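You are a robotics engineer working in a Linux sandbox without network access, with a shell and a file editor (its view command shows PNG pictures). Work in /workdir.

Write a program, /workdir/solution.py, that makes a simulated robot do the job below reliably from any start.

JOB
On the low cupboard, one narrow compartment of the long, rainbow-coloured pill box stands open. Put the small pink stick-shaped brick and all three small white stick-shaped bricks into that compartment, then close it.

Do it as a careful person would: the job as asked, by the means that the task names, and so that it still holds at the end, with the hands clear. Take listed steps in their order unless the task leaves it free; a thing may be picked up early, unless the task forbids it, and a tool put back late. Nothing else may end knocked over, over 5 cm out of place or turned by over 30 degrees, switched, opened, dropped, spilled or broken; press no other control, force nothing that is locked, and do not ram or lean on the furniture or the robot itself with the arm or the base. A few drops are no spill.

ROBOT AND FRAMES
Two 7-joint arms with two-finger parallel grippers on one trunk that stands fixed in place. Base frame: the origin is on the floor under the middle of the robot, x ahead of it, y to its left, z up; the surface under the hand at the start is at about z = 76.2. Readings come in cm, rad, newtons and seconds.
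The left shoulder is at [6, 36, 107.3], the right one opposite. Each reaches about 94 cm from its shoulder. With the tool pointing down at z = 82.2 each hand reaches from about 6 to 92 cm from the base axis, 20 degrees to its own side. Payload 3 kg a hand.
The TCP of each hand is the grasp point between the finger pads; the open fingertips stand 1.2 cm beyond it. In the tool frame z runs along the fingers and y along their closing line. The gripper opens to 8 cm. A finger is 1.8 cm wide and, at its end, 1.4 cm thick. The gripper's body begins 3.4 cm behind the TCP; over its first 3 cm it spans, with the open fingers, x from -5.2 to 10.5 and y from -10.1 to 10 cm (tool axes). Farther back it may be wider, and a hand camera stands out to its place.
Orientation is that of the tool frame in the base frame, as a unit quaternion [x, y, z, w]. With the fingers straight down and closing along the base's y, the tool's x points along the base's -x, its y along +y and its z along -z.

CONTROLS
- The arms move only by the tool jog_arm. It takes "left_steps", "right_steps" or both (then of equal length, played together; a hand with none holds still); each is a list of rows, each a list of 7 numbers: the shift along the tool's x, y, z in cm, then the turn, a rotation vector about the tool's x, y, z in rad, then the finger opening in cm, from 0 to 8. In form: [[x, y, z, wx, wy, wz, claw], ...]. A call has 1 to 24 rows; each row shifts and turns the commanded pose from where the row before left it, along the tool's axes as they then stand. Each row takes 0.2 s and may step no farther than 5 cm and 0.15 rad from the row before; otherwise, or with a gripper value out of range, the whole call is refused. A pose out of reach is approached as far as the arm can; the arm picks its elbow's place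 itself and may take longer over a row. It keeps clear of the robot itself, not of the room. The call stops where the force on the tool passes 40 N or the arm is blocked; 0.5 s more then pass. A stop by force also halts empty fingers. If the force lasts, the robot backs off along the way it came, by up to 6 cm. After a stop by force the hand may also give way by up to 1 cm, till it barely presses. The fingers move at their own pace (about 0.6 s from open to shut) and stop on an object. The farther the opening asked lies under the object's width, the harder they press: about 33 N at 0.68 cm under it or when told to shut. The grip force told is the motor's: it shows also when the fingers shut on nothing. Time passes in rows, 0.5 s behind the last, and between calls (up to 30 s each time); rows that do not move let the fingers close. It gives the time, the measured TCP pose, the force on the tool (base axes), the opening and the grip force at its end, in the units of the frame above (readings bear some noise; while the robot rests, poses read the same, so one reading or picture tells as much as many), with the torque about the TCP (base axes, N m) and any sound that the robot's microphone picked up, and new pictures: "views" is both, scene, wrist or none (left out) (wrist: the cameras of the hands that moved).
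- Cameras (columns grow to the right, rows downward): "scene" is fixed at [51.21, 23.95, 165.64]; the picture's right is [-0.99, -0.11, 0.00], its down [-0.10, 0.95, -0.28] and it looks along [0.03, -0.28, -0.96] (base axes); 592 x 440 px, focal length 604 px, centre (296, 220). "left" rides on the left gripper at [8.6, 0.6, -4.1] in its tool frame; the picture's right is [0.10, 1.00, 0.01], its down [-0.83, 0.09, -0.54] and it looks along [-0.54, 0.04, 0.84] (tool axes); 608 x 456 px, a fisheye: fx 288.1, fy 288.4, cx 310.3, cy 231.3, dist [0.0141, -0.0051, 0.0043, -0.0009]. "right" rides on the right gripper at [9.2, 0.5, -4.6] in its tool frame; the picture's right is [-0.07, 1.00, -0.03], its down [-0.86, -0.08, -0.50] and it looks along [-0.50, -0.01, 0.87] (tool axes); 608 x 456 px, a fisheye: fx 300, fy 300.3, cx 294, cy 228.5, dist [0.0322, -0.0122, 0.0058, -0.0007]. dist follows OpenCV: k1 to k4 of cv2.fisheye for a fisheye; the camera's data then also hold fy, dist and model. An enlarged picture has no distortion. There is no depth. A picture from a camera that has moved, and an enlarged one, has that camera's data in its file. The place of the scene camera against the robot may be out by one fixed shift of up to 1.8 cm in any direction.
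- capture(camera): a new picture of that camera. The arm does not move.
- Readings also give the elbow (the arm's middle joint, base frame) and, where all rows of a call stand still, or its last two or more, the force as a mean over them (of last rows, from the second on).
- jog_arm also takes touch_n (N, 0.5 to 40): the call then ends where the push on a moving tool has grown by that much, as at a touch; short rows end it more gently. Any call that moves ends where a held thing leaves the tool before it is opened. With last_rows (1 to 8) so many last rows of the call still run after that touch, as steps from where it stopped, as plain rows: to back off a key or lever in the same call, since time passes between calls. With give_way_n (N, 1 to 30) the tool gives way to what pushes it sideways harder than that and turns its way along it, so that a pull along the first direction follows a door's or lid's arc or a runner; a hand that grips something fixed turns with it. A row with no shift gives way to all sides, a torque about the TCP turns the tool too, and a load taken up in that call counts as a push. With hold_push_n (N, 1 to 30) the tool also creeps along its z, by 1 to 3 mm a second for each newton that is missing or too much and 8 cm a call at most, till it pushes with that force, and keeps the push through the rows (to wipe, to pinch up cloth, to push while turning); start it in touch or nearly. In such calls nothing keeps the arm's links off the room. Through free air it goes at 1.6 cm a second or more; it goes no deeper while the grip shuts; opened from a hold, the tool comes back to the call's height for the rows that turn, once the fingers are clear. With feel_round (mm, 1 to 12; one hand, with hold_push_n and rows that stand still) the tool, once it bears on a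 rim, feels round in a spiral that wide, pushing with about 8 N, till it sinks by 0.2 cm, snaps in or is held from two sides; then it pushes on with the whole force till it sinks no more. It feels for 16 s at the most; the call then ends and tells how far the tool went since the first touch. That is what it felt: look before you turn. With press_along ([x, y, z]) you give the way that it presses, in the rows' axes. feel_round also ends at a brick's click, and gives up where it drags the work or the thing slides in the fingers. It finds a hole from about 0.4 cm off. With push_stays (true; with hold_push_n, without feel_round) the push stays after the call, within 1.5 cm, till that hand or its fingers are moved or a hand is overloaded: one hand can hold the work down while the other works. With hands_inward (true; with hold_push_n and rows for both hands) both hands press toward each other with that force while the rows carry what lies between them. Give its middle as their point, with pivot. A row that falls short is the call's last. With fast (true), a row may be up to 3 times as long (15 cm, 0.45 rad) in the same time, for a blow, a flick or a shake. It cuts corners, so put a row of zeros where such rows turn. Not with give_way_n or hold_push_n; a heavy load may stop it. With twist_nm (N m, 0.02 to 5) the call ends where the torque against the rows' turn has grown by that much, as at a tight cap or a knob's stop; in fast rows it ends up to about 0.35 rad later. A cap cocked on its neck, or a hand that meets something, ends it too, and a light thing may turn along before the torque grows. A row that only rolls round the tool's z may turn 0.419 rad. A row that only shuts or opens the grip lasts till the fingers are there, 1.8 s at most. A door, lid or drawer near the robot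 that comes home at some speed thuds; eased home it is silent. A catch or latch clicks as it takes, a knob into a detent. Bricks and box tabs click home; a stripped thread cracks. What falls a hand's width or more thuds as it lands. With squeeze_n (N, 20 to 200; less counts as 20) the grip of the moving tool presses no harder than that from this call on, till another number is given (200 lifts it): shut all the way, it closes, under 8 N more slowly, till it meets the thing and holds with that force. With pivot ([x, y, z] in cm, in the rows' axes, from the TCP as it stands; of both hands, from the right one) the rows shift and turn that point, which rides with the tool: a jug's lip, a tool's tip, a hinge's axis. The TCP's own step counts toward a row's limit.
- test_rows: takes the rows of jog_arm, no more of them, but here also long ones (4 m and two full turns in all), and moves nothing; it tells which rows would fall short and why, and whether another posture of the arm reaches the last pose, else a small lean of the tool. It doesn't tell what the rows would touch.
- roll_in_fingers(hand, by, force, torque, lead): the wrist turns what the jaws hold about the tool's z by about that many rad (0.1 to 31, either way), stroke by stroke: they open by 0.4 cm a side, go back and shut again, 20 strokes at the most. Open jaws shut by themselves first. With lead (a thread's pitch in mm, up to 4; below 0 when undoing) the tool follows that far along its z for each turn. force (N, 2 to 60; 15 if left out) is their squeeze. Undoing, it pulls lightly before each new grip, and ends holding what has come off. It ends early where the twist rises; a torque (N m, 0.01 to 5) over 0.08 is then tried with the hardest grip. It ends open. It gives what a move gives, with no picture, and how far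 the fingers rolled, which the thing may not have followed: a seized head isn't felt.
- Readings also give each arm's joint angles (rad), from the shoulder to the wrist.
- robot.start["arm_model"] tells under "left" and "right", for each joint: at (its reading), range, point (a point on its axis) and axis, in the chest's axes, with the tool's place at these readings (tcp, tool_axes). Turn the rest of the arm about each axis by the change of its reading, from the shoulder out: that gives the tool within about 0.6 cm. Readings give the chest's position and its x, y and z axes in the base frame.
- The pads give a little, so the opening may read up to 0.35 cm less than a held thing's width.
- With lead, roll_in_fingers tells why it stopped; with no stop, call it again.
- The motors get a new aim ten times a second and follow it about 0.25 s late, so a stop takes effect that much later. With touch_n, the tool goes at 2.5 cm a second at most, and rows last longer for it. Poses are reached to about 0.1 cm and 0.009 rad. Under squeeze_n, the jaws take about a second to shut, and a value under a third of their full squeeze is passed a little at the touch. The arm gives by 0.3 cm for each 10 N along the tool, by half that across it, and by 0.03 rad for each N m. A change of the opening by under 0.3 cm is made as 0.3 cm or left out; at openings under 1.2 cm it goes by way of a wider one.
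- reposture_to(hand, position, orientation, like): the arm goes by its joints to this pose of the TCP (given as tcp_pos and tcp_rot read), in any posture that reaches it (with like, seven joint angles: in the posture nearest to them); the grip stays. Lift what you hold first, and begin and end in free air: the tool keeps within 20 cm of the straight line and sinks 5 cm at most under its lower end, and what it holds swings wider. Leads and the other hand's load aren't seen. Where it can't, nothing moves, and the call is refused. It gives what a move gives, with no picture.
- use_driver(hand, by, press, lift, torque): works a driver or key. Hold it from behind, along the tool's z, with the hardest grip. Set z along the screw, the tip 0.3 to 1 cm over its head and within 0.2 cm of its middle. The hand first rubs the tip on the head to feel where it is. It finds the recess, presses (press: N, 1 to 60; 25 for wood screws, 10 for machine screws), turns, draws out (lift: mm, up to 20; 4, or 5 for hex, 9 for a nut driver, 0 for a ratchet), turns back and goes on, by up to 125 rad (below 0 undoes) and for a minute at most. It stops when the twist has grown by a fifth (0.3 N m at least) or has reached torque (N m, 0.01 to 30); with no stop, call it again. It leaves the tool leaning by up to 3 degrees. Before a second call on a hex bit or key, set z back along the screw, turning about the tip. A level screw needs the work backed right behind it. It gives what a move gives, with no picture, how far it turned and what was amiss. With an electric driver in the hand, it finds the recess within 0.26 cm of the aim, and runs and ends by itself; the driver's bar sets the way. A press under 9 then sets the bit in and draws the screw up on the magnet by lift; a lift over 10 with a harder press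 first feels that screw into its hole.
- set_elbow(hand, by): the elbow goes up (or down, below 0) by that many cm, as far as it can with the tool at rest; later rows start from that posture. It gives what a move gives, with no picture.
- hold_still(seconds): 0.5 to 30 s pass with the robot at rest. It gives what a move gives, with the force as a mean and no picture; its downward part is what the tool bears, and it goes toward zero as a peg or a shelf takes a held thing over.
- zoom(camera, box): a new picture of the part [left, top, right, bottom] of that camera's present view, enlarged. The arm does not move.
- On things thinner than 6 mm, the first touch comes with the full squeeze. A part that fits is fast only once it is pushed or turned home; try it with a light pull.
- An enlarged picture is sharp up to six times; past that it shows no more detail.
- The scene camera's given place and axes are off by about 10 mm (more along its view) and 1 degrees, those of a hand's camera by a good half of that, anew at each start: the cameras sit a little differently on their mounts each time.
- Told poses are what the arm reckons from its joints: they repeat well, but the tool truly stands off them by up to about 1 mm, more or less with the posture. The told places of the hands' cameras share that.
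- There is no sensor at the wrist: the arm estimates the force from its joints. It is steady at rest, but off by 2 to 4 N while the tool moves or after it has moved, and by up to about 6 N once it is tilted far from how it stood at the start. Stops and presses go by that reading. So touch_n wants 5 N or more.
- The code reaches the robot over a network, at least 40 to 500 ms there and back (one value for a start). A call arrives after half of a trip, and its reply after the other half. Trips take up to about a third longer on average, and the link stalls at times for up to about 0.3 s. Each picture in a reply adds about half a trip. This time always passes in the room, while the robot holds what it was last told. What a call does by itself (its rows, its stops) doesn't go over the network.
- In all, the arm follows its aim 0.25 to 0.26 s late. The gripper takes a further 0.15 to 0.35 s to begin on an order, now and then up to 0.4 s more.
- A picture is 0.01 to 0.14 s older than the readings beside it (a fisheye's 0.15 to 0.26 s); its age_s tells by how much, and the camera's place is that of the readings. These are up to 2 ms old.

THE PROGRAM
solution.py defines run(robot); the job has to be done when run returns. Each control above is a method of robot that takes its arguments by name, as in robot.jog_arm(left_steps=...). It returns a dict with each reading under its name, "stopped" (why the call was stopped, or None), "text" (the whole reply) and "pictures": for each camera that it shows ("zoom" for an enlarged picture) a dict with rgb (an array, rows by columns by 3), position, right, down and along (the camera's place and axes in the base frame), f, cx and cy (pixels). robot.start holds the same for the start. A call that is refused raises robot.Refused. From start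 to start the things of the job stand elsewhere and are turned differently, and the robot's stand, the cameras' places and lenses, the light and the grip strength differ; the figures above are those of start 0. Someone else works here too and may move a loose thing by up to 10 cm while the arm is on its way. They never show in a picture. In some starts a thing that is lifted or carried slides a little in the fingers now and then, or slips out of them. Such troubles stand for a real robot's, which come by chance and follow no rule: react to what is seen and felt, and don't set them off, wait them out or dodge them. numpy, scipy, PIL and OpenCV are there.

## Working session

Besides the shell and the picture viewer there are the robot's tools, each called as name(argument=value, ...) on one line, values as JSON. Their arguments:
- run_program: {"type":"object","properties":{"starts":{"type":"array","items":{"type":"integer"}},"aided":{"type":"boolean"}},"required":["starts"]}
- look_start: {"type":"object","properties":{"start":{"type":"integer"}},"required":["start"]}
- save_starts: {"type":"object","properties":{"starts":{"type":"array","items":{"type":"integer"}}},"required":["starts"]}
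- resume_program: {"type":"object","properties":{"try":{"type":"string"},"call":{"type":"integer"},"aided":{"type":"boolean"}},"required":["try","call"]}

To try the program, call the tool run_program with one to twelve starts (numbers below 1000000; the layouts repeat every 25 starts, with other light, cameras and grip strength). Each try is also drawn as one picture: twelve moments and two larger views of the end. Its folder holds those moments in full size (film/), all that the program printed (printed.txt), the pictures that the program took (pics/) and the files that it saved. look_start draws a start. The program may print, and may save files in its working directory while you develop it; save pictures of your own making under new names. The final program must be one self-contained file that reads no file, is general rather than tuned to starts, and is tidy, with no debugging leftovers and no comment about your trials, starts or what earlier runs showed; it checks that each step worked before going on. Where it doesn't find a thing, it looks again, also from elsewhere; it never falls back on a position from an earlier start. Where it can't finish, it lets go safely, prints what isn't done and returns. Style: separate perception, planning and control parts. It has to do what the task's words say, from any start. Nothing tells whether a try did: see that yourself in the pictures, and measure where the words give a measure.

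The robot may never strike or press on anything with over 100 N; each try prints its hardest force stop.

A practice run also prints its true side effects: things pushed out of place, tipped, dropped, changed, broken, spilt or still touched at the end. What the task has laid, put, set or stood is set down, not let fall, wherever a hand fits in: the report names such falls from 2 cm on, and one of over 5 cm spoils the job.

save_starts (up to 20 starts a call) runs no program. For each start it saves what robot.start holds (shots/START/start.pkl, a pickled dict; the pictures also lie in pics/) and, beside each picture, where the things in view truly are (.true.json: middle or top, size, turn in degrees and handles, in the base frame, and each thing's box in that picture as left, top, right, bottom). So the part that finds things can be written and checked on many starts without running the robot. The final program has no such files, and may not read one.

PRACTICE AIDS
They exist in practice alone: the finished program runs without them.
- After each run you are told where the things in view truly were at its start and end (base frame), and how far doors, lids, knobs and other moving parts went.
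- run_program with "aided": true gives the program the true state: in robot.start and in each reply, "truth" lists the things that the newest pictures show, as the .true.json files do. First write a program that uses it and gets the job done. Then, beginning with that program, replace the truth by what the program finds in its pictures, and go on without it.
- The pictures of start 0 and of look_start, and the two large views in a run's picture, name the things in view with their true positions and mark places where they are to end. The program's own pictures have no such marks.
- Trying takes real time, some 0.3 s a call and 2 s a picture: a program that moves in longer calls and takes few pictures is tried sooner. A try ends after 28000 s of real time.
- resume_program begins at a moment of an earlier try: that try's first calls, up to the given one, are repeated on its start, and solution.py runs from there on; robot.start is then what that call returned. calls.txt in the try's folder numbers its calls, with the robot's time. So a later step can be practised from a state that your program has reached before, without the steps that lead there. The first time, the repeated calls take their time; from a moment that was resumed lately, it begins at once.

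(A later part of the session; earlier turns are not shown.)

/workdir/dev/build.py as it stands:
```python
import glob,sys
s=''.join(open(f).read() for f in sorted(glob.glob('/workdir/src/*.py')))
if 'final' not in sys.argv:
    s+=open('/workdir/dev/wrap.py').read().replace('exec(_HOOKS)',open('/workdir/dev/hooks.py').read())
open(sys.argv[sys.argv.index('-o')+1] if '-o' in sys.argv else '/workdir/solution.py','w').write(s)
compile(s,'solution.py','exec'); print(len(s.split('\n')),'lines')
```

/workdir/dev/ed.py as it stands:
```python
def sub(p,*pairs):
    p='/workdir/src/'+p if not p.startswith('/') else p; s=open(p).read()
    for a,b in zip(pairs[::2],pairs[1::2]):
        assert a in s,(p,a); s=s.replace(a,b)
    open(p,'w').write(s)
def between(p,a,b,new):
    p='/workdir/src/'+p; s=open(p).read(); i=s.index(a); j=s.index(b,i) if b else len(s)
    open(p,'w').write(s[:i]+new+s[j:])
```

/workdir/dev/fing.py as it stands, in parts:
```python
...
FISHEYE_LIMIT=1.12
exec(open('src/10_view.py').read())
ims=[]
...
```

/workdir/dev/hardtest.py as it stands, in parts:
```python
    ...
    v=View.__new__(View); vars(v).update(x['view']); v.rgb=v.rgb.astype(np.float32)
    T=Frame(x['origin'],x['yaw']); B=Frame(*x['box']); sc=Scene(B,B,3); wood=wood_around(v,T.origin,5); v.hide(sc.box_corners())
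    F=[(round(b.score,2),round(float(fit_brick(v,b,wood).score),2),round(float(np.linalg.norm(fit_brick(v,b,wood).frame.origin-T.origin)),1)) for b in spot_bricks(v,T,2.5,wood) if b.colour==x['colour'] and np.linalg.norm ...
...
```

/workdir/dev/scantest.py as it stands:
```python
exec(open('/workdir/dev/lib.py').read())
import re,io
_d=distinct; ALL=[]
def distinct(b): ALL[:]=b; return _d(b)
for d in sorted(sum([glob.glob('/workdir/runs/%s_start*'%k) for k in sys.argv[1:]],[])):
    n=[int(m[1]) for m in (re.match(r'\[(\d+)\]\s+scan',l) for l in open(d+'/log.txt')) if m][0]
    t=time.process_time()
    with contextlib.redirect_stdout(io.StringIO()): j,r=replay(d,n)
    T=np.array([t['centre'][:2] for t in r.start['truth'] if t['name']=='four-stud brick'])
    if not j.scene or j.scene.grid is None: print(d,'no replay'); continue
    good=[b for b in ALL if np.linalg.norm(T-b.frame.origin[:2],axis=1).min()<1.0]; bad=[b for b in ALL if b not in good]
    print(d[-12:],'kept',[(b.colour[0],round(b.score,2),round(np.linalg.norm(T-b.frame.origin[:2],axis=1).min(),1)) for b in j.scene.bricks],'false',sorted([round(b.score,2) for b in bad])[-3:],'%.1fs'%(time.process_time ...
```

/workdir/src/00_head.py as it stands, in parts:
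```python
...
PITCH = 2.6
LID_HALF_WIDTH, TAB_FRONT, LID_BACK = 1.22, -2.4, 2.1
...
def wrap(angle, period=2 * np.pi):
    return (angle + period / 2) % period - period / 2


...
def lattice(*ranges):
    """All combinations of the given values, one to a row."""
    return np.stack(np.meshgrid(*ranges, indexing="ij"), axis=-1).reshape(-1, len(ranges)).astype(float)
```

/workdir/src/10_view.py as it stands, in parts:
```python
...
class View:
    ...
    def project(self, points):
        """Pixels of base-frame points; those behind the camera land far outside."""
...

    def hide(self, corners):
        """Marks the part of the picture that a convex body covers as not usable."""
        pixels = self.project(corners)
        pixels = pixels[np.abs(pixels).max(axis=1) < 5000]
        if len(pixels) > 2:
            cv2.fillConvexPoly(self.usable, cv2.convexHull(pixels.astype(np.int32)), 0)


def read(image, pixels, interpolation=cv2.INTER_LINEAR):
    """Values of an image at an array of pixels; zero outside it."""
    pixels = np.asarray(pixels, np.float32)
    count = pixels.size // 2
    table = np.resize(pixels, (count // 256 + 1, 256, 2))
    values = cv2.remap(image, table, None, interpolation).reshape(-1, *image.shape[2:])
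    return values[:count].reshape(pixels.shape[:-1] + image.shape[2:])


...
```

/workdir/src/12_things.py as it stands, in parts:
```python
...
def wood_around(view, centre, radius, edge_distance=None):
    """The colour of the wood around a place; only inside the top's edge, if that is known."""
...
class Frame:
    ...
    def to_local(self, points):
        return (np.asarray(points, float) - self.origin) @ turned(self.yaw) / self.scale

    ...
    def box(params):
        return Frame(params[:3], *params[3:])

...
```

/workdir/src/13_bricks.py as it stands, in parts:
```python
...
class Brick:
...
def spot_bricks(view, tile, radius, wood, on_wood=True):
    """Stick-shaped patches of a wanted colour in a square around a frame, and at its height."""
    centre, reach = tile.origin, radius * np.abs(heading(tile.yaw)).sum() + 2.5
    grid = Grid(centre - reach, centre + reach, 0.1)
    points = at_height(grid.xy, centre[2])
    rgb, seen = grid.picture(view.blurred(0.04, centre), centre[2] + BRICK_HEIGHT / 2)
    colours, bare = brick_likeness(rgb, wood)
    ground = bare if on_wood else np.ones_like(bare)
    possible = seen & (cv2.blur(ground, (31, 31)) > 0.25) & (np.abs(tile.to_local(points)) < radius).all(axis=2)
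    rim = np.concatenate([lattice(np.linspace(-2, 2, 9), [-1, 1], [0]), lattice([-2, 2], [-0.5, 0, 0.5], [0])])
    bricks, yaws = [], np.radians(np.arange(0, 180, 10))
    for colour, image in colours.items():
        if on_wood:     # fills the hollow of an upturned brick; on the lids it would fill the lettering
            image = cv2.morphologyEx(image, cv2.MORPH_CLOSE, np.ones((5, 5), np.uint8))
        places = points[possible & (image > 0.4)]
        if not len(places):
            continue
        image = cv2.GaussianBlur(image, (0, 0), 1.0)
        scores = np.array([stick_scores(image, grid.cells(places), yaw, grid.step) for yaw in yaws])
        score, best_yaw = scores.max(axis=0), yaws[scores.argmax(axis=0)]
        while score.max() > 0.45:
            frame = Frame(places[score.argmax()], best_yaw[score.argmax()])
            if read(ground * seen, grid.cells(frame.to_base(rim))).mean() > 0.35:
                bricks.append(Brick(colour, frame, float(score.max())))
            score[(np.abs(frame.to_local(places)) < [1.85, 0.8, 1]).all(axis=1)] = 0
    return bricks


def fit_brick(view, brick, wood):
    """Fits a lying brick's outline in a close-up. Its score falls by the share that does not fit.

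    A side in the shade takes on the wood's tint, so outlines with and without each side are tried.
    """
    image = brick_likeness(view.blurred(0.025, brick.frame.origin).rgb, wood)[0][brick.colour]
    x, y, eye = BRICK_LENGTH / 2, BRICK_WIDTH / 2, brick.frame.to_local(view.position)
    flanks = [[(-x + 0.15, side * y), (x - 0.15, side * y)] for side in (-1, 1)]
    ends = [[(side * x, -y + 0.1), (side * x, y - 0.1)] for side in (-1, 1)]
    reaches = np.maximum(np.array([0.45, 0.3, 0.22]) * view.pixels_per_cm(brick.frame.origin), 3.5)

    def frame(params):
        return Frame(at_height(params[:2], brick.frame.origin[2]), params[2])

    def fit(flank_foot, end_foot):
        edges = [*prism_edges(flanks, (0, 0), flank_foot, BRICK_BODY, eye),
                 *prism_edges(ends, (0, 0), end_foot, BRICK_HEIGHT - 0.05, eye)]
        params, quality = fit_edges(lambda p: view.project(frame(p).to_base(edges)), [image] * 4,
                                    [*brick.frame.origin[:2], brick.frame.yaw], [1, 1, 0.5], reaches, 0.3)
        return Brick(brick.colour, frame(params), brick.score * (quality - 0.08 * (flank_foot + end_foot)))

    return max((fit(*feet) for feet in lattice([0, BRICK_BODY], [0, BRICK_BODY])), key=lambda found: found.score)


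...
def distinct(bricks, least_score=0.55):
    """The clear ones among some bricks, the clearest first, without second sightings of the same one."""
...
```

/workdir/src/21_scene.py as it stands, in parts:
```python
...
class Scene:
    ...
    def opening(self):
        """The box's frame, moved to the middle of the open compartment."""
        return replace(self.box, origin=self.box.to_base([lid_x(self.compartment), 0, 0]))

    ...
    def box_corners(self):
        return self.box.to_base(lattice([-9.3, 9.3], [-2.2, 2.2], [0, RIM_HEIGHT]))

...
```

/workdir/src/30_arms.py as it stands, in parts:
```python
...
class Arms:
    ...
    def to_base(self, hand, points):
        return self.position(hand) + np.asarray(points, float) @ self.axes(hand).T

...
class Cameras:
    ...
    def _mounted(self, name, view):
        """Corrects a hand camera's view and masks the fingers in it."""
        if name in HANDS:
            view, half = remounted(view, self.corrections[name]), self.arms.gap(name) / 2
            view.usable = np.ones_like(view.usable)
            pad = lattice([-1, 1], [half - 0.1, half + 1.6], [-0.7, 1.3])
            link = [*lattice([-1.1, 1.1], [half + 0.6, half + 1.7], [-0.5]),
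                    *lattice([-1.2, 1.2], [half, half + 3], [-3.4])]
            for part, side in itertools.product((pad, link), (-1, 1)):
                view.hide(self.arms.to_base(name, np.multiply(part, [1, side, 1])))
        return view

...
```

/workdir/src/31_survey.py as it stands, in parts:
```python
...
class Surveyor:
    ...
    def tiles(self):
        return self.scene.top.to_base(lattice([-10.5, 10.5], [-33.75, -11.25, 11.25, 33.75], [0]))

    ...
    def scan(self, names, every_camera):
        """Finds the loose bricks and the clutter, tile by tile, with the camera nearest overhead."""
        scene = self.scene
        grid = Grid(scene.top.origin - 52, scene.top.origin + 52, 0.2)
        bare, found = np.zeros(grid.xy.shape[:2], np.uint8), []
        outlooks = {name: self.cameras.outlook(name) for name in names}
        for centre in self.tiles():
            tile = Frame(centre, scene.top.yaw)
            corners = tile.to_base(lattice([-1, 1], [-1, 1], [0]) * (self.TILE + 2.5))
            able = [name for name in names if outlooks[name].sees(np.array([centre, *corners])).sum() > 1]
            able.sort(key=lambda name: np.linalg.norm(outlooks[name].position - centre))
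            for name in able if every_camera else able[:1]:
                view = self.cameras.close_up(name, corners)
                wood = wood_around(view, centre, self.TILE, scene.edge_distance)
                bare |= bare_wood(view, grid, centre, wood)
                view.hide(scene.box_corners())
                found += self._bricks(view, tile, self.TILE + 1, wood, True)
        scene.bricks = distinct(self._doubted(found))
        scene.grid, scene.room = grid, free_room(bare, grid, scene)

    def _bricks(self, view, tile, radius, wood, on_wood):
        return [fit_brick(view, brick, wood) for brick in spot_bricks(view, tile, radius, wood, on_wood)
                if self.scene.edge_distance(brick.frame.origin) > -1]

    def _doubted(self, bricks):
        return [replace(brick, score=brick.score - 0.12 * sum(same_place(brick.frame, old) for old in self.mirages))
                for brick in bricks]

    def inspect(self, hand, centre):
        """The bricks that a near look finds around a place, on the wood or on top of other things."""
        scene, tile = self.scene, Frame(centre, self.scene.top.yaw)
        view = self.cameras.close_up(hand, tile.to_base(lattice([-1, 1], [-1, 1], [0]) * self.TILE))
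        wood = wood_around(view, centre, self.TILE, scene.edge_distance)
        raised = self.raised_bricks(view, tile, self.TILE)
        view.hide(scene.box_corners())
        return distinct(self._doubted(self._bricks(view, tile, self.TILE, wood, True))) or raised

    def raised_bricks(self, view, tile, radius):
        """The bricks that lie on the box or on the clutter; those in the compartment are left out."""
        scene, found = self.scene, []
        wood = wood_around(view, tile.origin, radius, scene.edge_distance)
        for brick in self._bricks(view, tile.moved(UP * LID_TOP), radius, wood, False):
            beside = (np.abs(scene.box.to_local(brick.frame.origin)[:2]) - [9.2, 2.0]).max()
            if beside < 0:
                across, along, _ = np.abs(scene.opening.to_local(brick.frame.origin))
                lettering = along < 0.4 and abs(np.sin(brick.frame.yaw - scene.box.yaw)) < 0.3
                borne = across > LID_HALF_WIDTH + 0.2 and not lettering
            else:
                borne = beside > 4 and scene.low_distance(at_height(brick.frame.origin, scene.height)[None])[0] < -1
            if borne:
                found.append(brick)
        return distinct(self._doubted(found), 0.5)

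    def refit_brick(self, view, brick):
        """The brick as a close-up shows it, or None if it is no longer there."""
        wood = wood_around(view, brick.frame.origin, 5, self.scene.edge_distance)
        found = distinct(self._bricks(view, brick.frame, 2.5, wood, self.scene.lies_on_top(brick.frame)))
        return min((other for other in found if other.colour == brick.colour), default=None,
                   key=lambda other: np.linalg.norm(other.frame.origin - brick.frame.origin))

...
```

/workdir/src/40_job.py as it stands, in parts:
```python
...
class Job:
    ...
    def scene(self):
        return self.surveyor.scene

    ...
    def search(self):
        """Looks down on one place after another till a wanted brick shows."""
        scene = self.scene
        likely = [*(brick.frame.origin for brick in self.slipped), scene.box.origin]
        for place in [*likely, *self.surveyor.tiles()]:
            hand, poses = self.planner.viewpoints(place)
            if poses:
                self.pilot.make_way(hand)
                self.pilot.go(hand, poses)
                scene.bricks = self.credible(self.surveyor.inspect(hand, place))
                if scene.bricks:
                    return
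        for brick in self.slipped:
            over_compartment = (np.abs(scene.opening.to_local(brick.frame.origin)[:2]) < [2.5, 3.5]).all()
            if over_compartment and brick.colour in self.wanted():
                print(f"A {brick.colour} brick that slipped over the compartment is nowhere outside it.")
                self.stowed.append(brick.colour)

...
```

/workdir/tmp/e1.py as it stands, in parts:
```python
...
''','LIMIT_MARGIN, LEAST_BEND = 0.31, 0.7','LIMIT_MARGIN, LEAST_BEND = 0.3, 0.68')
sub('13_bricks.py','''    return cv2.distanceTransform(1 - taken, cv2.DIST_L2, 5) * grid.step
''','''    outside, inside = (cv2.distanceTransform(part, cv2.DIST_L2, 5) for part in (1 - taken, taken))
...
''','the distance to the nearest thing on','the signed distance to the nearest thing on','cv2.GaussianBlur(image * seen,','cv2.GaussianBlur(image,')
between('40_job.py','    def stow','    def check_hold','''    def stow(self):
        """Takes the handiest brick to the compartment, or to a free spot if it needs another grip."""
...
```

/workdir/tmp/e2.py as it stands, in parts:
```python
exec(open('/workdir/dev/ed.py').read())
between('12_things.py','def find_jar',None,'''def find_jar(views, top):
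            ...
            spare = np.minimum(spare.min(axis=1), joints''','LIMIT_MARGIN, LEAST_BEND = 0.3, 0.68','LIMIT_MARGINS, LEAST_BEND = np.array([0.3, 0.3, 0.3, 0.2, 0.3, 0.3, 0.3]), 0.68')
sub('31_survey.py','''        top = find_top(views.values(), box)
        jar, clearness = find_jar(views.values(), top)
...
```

View /workdir/tmp/a.png

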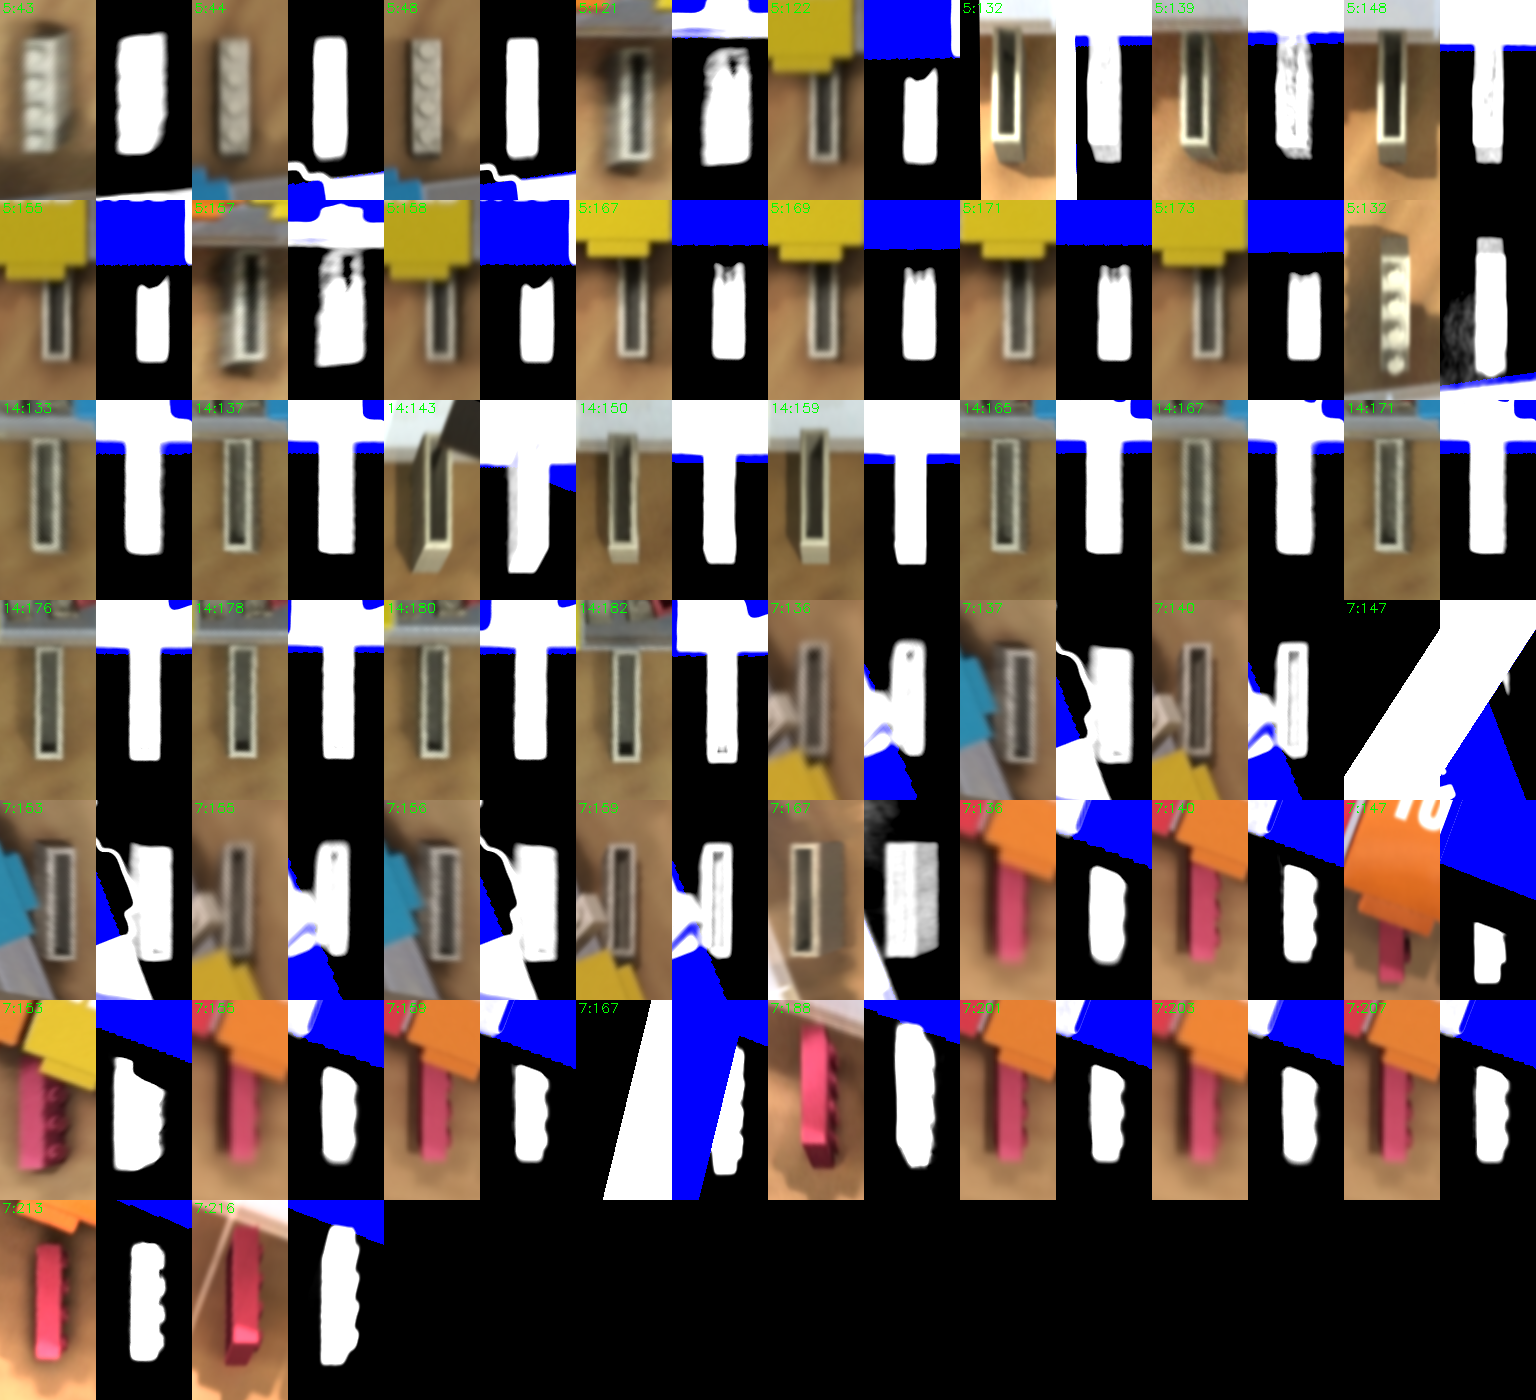

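```bash
cd /workdir && python - <<'E'
exec(open('dev/ed.py').read())
sub('13_bricks.py','''image = cv2.morphologyEx(image, cv2.MORPH_CLOSE,''','''image = cv2.morphologyEx(image * seen, cv2.MORPH_CLOSE,''',
'''brick.frame.origin).rgb, wood)[0][brick.colour]
''','''brick.frame.origin).rgb, wood)[0][brick.colour] * view.usable
''')
sub('31_survey.py','''        wood = wood_around(view, brick.frame.origin, 5, self.scene.edge_distance)
        found''','''        wood = wood_around(view, brick.frame.origin, 5, self.scene.edge_distance)
        found''',
'''                view.hide(scene.box_corners())
                found +=''','''                found +=''',
'''        raised = self.raised_bricks(view, tile, self.TILE)
        view.hide(scene.box_corners())
        return distinct(self._doubted(self._bricks(view, tile, self.TILE, wood, True))) or raised
''','''        lying = distinct(self._doubted(self._bricks(view, tile, self.TILE, wood, True)))
        return lying or self.raised_bricks(view, tile, self.TILE)
''','''    def _bricks(self, view, tile, radius, wood, on_wood):
''','''    def _bricks(self, view, tile, radius, wood, on_wood):
        view = view.without(self.scene.box_corners()) if on_wood else view
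''')
between('10_view.py','    def hide(self','\n\ndef read','''    def without(self, corners):
        """The view with the part that a convex body covers marked as not usable."""
        masked, pixels = copy.copy(self), self.project(corners)
        pixels = pixels[np.abs(pixels).max(axis=1) < 5000]
        if len(pixels) > 2:
            masked.usable = cv2.fillConvexPoly(self.usable.copy(), cv2.convexHull(pixels.astype(np.int32)), 0)
        return masked
''')
sub('30_arms.py','''            view.usable = np.ones_like(view.usable)
''','','view.hide(self.arms','view = view.without(self.arms')
sub('/workdir/dev/hardtest.py','v.hide(sc.box_corners())','v=v.without(sc.box_corners())')
E
grep -n "\.hide(" src/*.py; python dev/hardtest.py 2>/dev/null; OMP_NUM_THREADS=1 python dev/scantest.py 012 | sed 's/np.float64//g;s/[()]//g' > tmp/o2.txt & OMP_NUM_THREADS=1 python dev/scantest.py 011 013 014 | sed 's/np.float64//g;s/[()]//g'; wait; cat tmp/o2.txt
```

```text
5:43 [(0.99, 0.99, 0.2)]; 5:44 [(0.99, 0.77, 0.1)]; 5:48 [(1.0, 1.0, 0.2)]; 5:121 [(0.96, 0.95, 0.3)]; 5:122 [(0.87, 0.53, 0.8)]; 5:132 [(0.99, 0.84, 0.3)]; 5:139 [(0.99, 0.82, 0.2)]; 5:148 [(0.99, 0.95, 0.3)]; 5:155 [(0.77, 0.46, 0.2)]; 5:157 [(0.96, 0.94, 0.2)]; 5:158 [(0.78, 0.47, 0.2)]; 5:167 [(0.93, 0.54, 0.6)]; 5:169 [(0.87, 0.55, 0.7)]; 5:171 [(0.92, 0.61, 0.3)]; 5:173 [(0.84, 0.53, 0.8)]; 5:132 [(0.96, 0.96, 0.1)]; 14:133 [(0.99, 0.69, 0.1)]; 14:137 [(0.98, 0.69, 0.3)]; 14:143 [(0.97, 0.65, 0.1)]; 14:150 [(0.98, 0.66, 0.0)]; 14:159 [(0.98, 0.66, 0.1)]; 14:165 [(0.99, 0.69, 0.3)]; 14:167 [(0.99, 0.69, 0.3)]; 14:171 [(0.98, 0.69, 0.3)]; 14:176 [(0.99, 0.74, 0.1)]; 14:178 [(1.0, 0.73, 0.1)]; 14:180 [(0.99, 0.72, 0.1)]; 14:182 [(1.0, 0.75, 0.1)]; 7:136 [(0.99, 0.86, 0.1)]; 7:137 [(0.99, 0.88, 0.2)]; 7:140 [(0.99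, 0.85, 0.2)]; 7:147 []; 7:153 [(0.98, 0.85, 0.2)]; 7:155 [(0.99, 0.83, 0.1)]; 7:156 [(0.98, 0.87, 0.2)]; 7:159 [(0.99, 0.83, 0.2)]; 7:167 [(0.92, 0.92, 0.1)]; 7:136 [(0.95, 0.61, 0.8)]; 7:140 [(0.95, 0.59, 0.1)]; 7:147 []; 7:153 [(0.99, 0.8, 0.4)]; 7:155 [(0.95, 0.59, 0.8)]; 7:159 [(0.94, 0.59, 0.8)]; 7:167 [(0.91, 0.87, 0.3)]; 7:188 [(1.0, 1.0, 0.1)]; 7:201 [(0.93, 0.58, 0.8)]; 7:203 [(0.95, 0.6, 0.1)]; 7:207 [(0.94, 0.59, 0.1)]; 7:213 [(1.0, 0.87, 0.0)]; 7:216 [(1.0, 1.0, 0.1)]
s/011_start0 kept ['p', 1.0, 0.1, 'w', 1.0, 0.0, 'w', 0.99, 0.2, 'w', 0.99, 0.1] false [0.35, 0.39, 0.47] 8.0s
s/011_start1 kept ['w', 1.0, 0.1, 'p', 1.0, 0.2, 'w', 1.0, 0.5, 'w', 0.92, 0.3] false [0.33, 0.35, 0.47] 6.9s
/011_start17 kept ['w', 1.0, 0.3, 'w', 1.0, 0.3, 'w', 1.0, 0.2, 'p', 1.0, 0.2] false [0.45, 0.52, 0.62] 7.7s
/workdir/runs/011_start19 no replay
s/011_start8 kept ['p', 1.0, 0.3, 'w', 0.99, 0.2, 'w', 0.99, 0.4, 'w', 0.96, 0.2] false [0.48, 0.51, 0.59] 7.6s
/workdir/runs/011_start9 no replay
/013_start11 kept ['w', 1.0, 0.1, 'p', 1.0, 0.2, 'w', 1.0, 0.0, 'w', 1.0, 0.0] false [0.33, 0.41, 0.48] 7.3s
/013_start13 kept ['p', 0.99, 0.1, 'w', 0.98, 0.0, 'w', 0.93, 0.2, 'w', 0.92, 0.1] false [0.33, 0.33, 0.48] 7.2s
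s/013_start2 kept ['w', 1.0, 0.1, 'p', 1.0, 0.2, 'w', 0.99, 0.1, 'w', 0.99, 0.1] false [0.33, 0.33, 0.48] 7.5s
/014_start14 kept ['w', 1.0, 0.2, 'w', 1.0, 0.1, 'p', 1.0, 0.2, 'w', 0.99, 0.3] false [0.33, 0.47, 0.5] 7.6s
s/014_start5 kept ['w', 1.0, 0.3, 'p', 1.0, 0.3, 'w', 0.98, 0.1, 'w', 0.92, 0.2] false [0.44, 0.45, 0.49] 8.2s
s/014_start7 kept ['p', 1.0, 0.1, 'w', 1.0, 0.0, 'w', 0.95, 0.2, 'w', 0.93, 0.2] false [0.34, 0.35, 0.47] 8.2s
s/012_start0 kept ['p', 1.0, 0.1, 'w', 1.0, 0.0, 'w', 0.99, 0.1, 'w', 0.99, 0.1] false [0.34, 0.35, 0.46] 7.7s
/012_start10 kept ['w', 1.0, 0.2, 'w', 1.0, 0.3, 'p', 0.97, 0.1, 'w', 0.84, 0.2] false [0.33, 0.33, 0.47] 7.7s
/012_start12 kept ['p', 1.0, 0.5, 'w', 1.0, 0.3, 'w', 0.96, 0.4, 'w', 0.95, 0.3] false [0.33, 0.33, 0.46] 6.9s
/012_start15 kept ['w', 1.0, 0.2, 'w', 1.0, 0.1, 'p', 1.0, 0.2, 'w', 0.96, 0.4] false [0.39, 0.4, 0.47] 7.7s
/012_start16 kept ['w', 1.0, 0.8, 'p', 1.0, 0.7, 'w', 1.0, 0.5, 'w', 0.95, 1.1, 'w', 0.93, 0.7] false [0.55, 0.64, 0.95] 9.6s
/012_start18 kept ['p', 1.0, 0.1, 'w', 1.0, 0.0, 'w', 1.0, 0.1, 'w', 0.97, 0.1] false [0.33, 0.41, 0.52] 7.8s
s/012_start3 kept ['p', 1.0, 0.1, 'w', 1.0, 0.2, 'w', 1.0, 0.1, 'w', 0.88, 0.1] false [0.32, 0.33, 0.45] 7.5s
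s/012_start4 kept ['w', 1.0, 0.1, 'w', 1.0, 0.4, 'w', 1.0, 0.3, 'p', 0.99, 0.0] false [0.34, 0.37, 0.39] 7.9s
/workdir/runs/012_start6 no replay
```

```bash
cd /workdir && python - <<'E'
exec(open('dev/ed.py').read())
sub('40_job.py','''        likely = [*(brick.frame.origin for brick in self.slipped), scene.box.origin]
        for place in [*likely, *self.surveyor.tiles()]:
''','''        by_box = scene.box.to_base(lattice([0], [-7, 0, 7], [0]))
        for place in [*(brick.frame.origin for brick in self.slipped[-1:]), *by_box, *self.surveyor.tiles()]:
''')
sub('31_survey.py','''                across, along, _ = np.abs(scene.opening.to_local(brick.frame.origin))
                lettering = along < 0.4 and abs(np.sin(brick.frame.yaw - scene.box.yaw)) < 0.3
                borne = across > LID_HALF_WIDTH + 0.2 and not lettering
''','''                across = abs(scene.opening.to_local(brick.frame.origin)[0])
                like_print = abs(wrap(across, PITCH)) < 0.5 and abs(np.sin(brick.frame.yaw - scene.box.yaw)) < 0.3
                borne = across > LID_HALF_WIDTH + 0.2 and (brick.score > 0.75 or not like_print)
''')
E
python dev/raisedtest.py | cut -c1-60; (OMP_NUM_THREADS=1 python dev/kin.py 0 1 > tmp/o2.txt & OMP_NUM_THREADS=1 python dev/kin.py 1 2; wait; cat tmp/o2.txt) | cut -c1-150; python dev/build.py
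```

```text
013_start11 255 [('white', array([74.58, -8.25, 79.19]), 63,
013_start11 257 [('white', array([74.45, -8.09, 79.19]), 63,
013_start11 284 [('white', array([74.36, -8.18, 79.19]), 64,
013_start2 188 [('white', array([50.12,  5.78, 78.49]), -5, 
013_start2 190 [('white', array([50.15,  5.78, 78.49]), -6, 
013_start13 202 [('pink', array([ 47.5 , -53.58,  79.49]), -
1 0 OK  r0/0 r0/0 r0/-20 l-21/70R u u u l0/0 u cl0.4 hi4 ed4 11s  
1 1 BAD l0/0 l0/0 u r-21/-30 u u cl1.5 hi4 ed9 10s 6  no hand can get at a brick 
1 2 OK  r0/0 r0/0 r0/0 u u l0/30 cl1.2 hi4 ed4 5s  
1 5 OK  r0/0 r0/0 r0/30 r-7/20 cl1.2 hi4 ed3 5s  
1 7 OK  r0/0 r0/0 r0/0 r0/-30 cl1.2 hi4 ed9 5s  
1 8 OK  l0/0 l0/0 l0/0 l0/-30 u cl1.2 hi4 ed7 4s  
1 9 OK  l0/0 l0/0 l0/0 l-14/0 cl0.9 hi4 ed9 6s  
1 11 OK  r0/0 r0/-30 r-21/0 r7/10 cl1.0 hi4 ed4 8s  
1 13 OK  r0/0 r0/30 r0/0 u r0/0 u cl1.2 hi4 ed8 6s  
1 14 OK  r0/0 r0/0 r0/0 r0/0 cl1.3 hi4 ed8 4s  
1 17 OK  r-14/20 r-14/0 r-14/0 r35/30 u cl1.4 hi4 ed6 12s  
1 19 OK  r0/0 r0/0 r0/0 r-7/0 u cl1.2 hi4 ed5 5s  
0 0 OK  r0/0 r0/0 r14/0 r-21/-20 cl1.1 hi4 ed4 7s  
0 1 OK  l0/0 l0/0 u r0/0 u u l28/-70R u l0/0 cl1.2 hi4 ed8 10s  
0 2 OK  l0/0 u l0/0 l0/10 u r-14/0 u u u cl1.1 hi4 ed3 5s  
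0 5 OK  r0/0 r0/0 r0/0 r0/0 cl1.2 hi4 ed2 4s  
0 7 OK  r0/0 r0/10 r0/0 r0/-30 u cl1.2 hi4 ed5 6s  
0 8 OK  l0/0 l0/0 l0/0 l-21/0 cl1.2 hi4 ed4 6s  
0 9 OK  l0/0 u l0/0 l0/30 r35/-30 cl0.1 hi4 ed3 8s  
0 11 OK  r0/0 r0/0 r0/0 r-21/-20 cl1.1 hi4 ed6 6s  
0 13 OK  r0/10 r0/0 r0/0 r0/0 u cl1.2 hi4 ed7 6s  
0 14 OK  r0/0 r0/0 r0/0 r0/0 cl1.3 hi4 ed8 4s  
0 17 OK  r-7/0 r14/0 u u u r21/0 r35/0 cl0.9 hi4 ed8 12s  
0 19 OK  r0/0 r0/0 r0/0 r0/0 cl1.2 hi4 ed5 5s  
1897 lines
```

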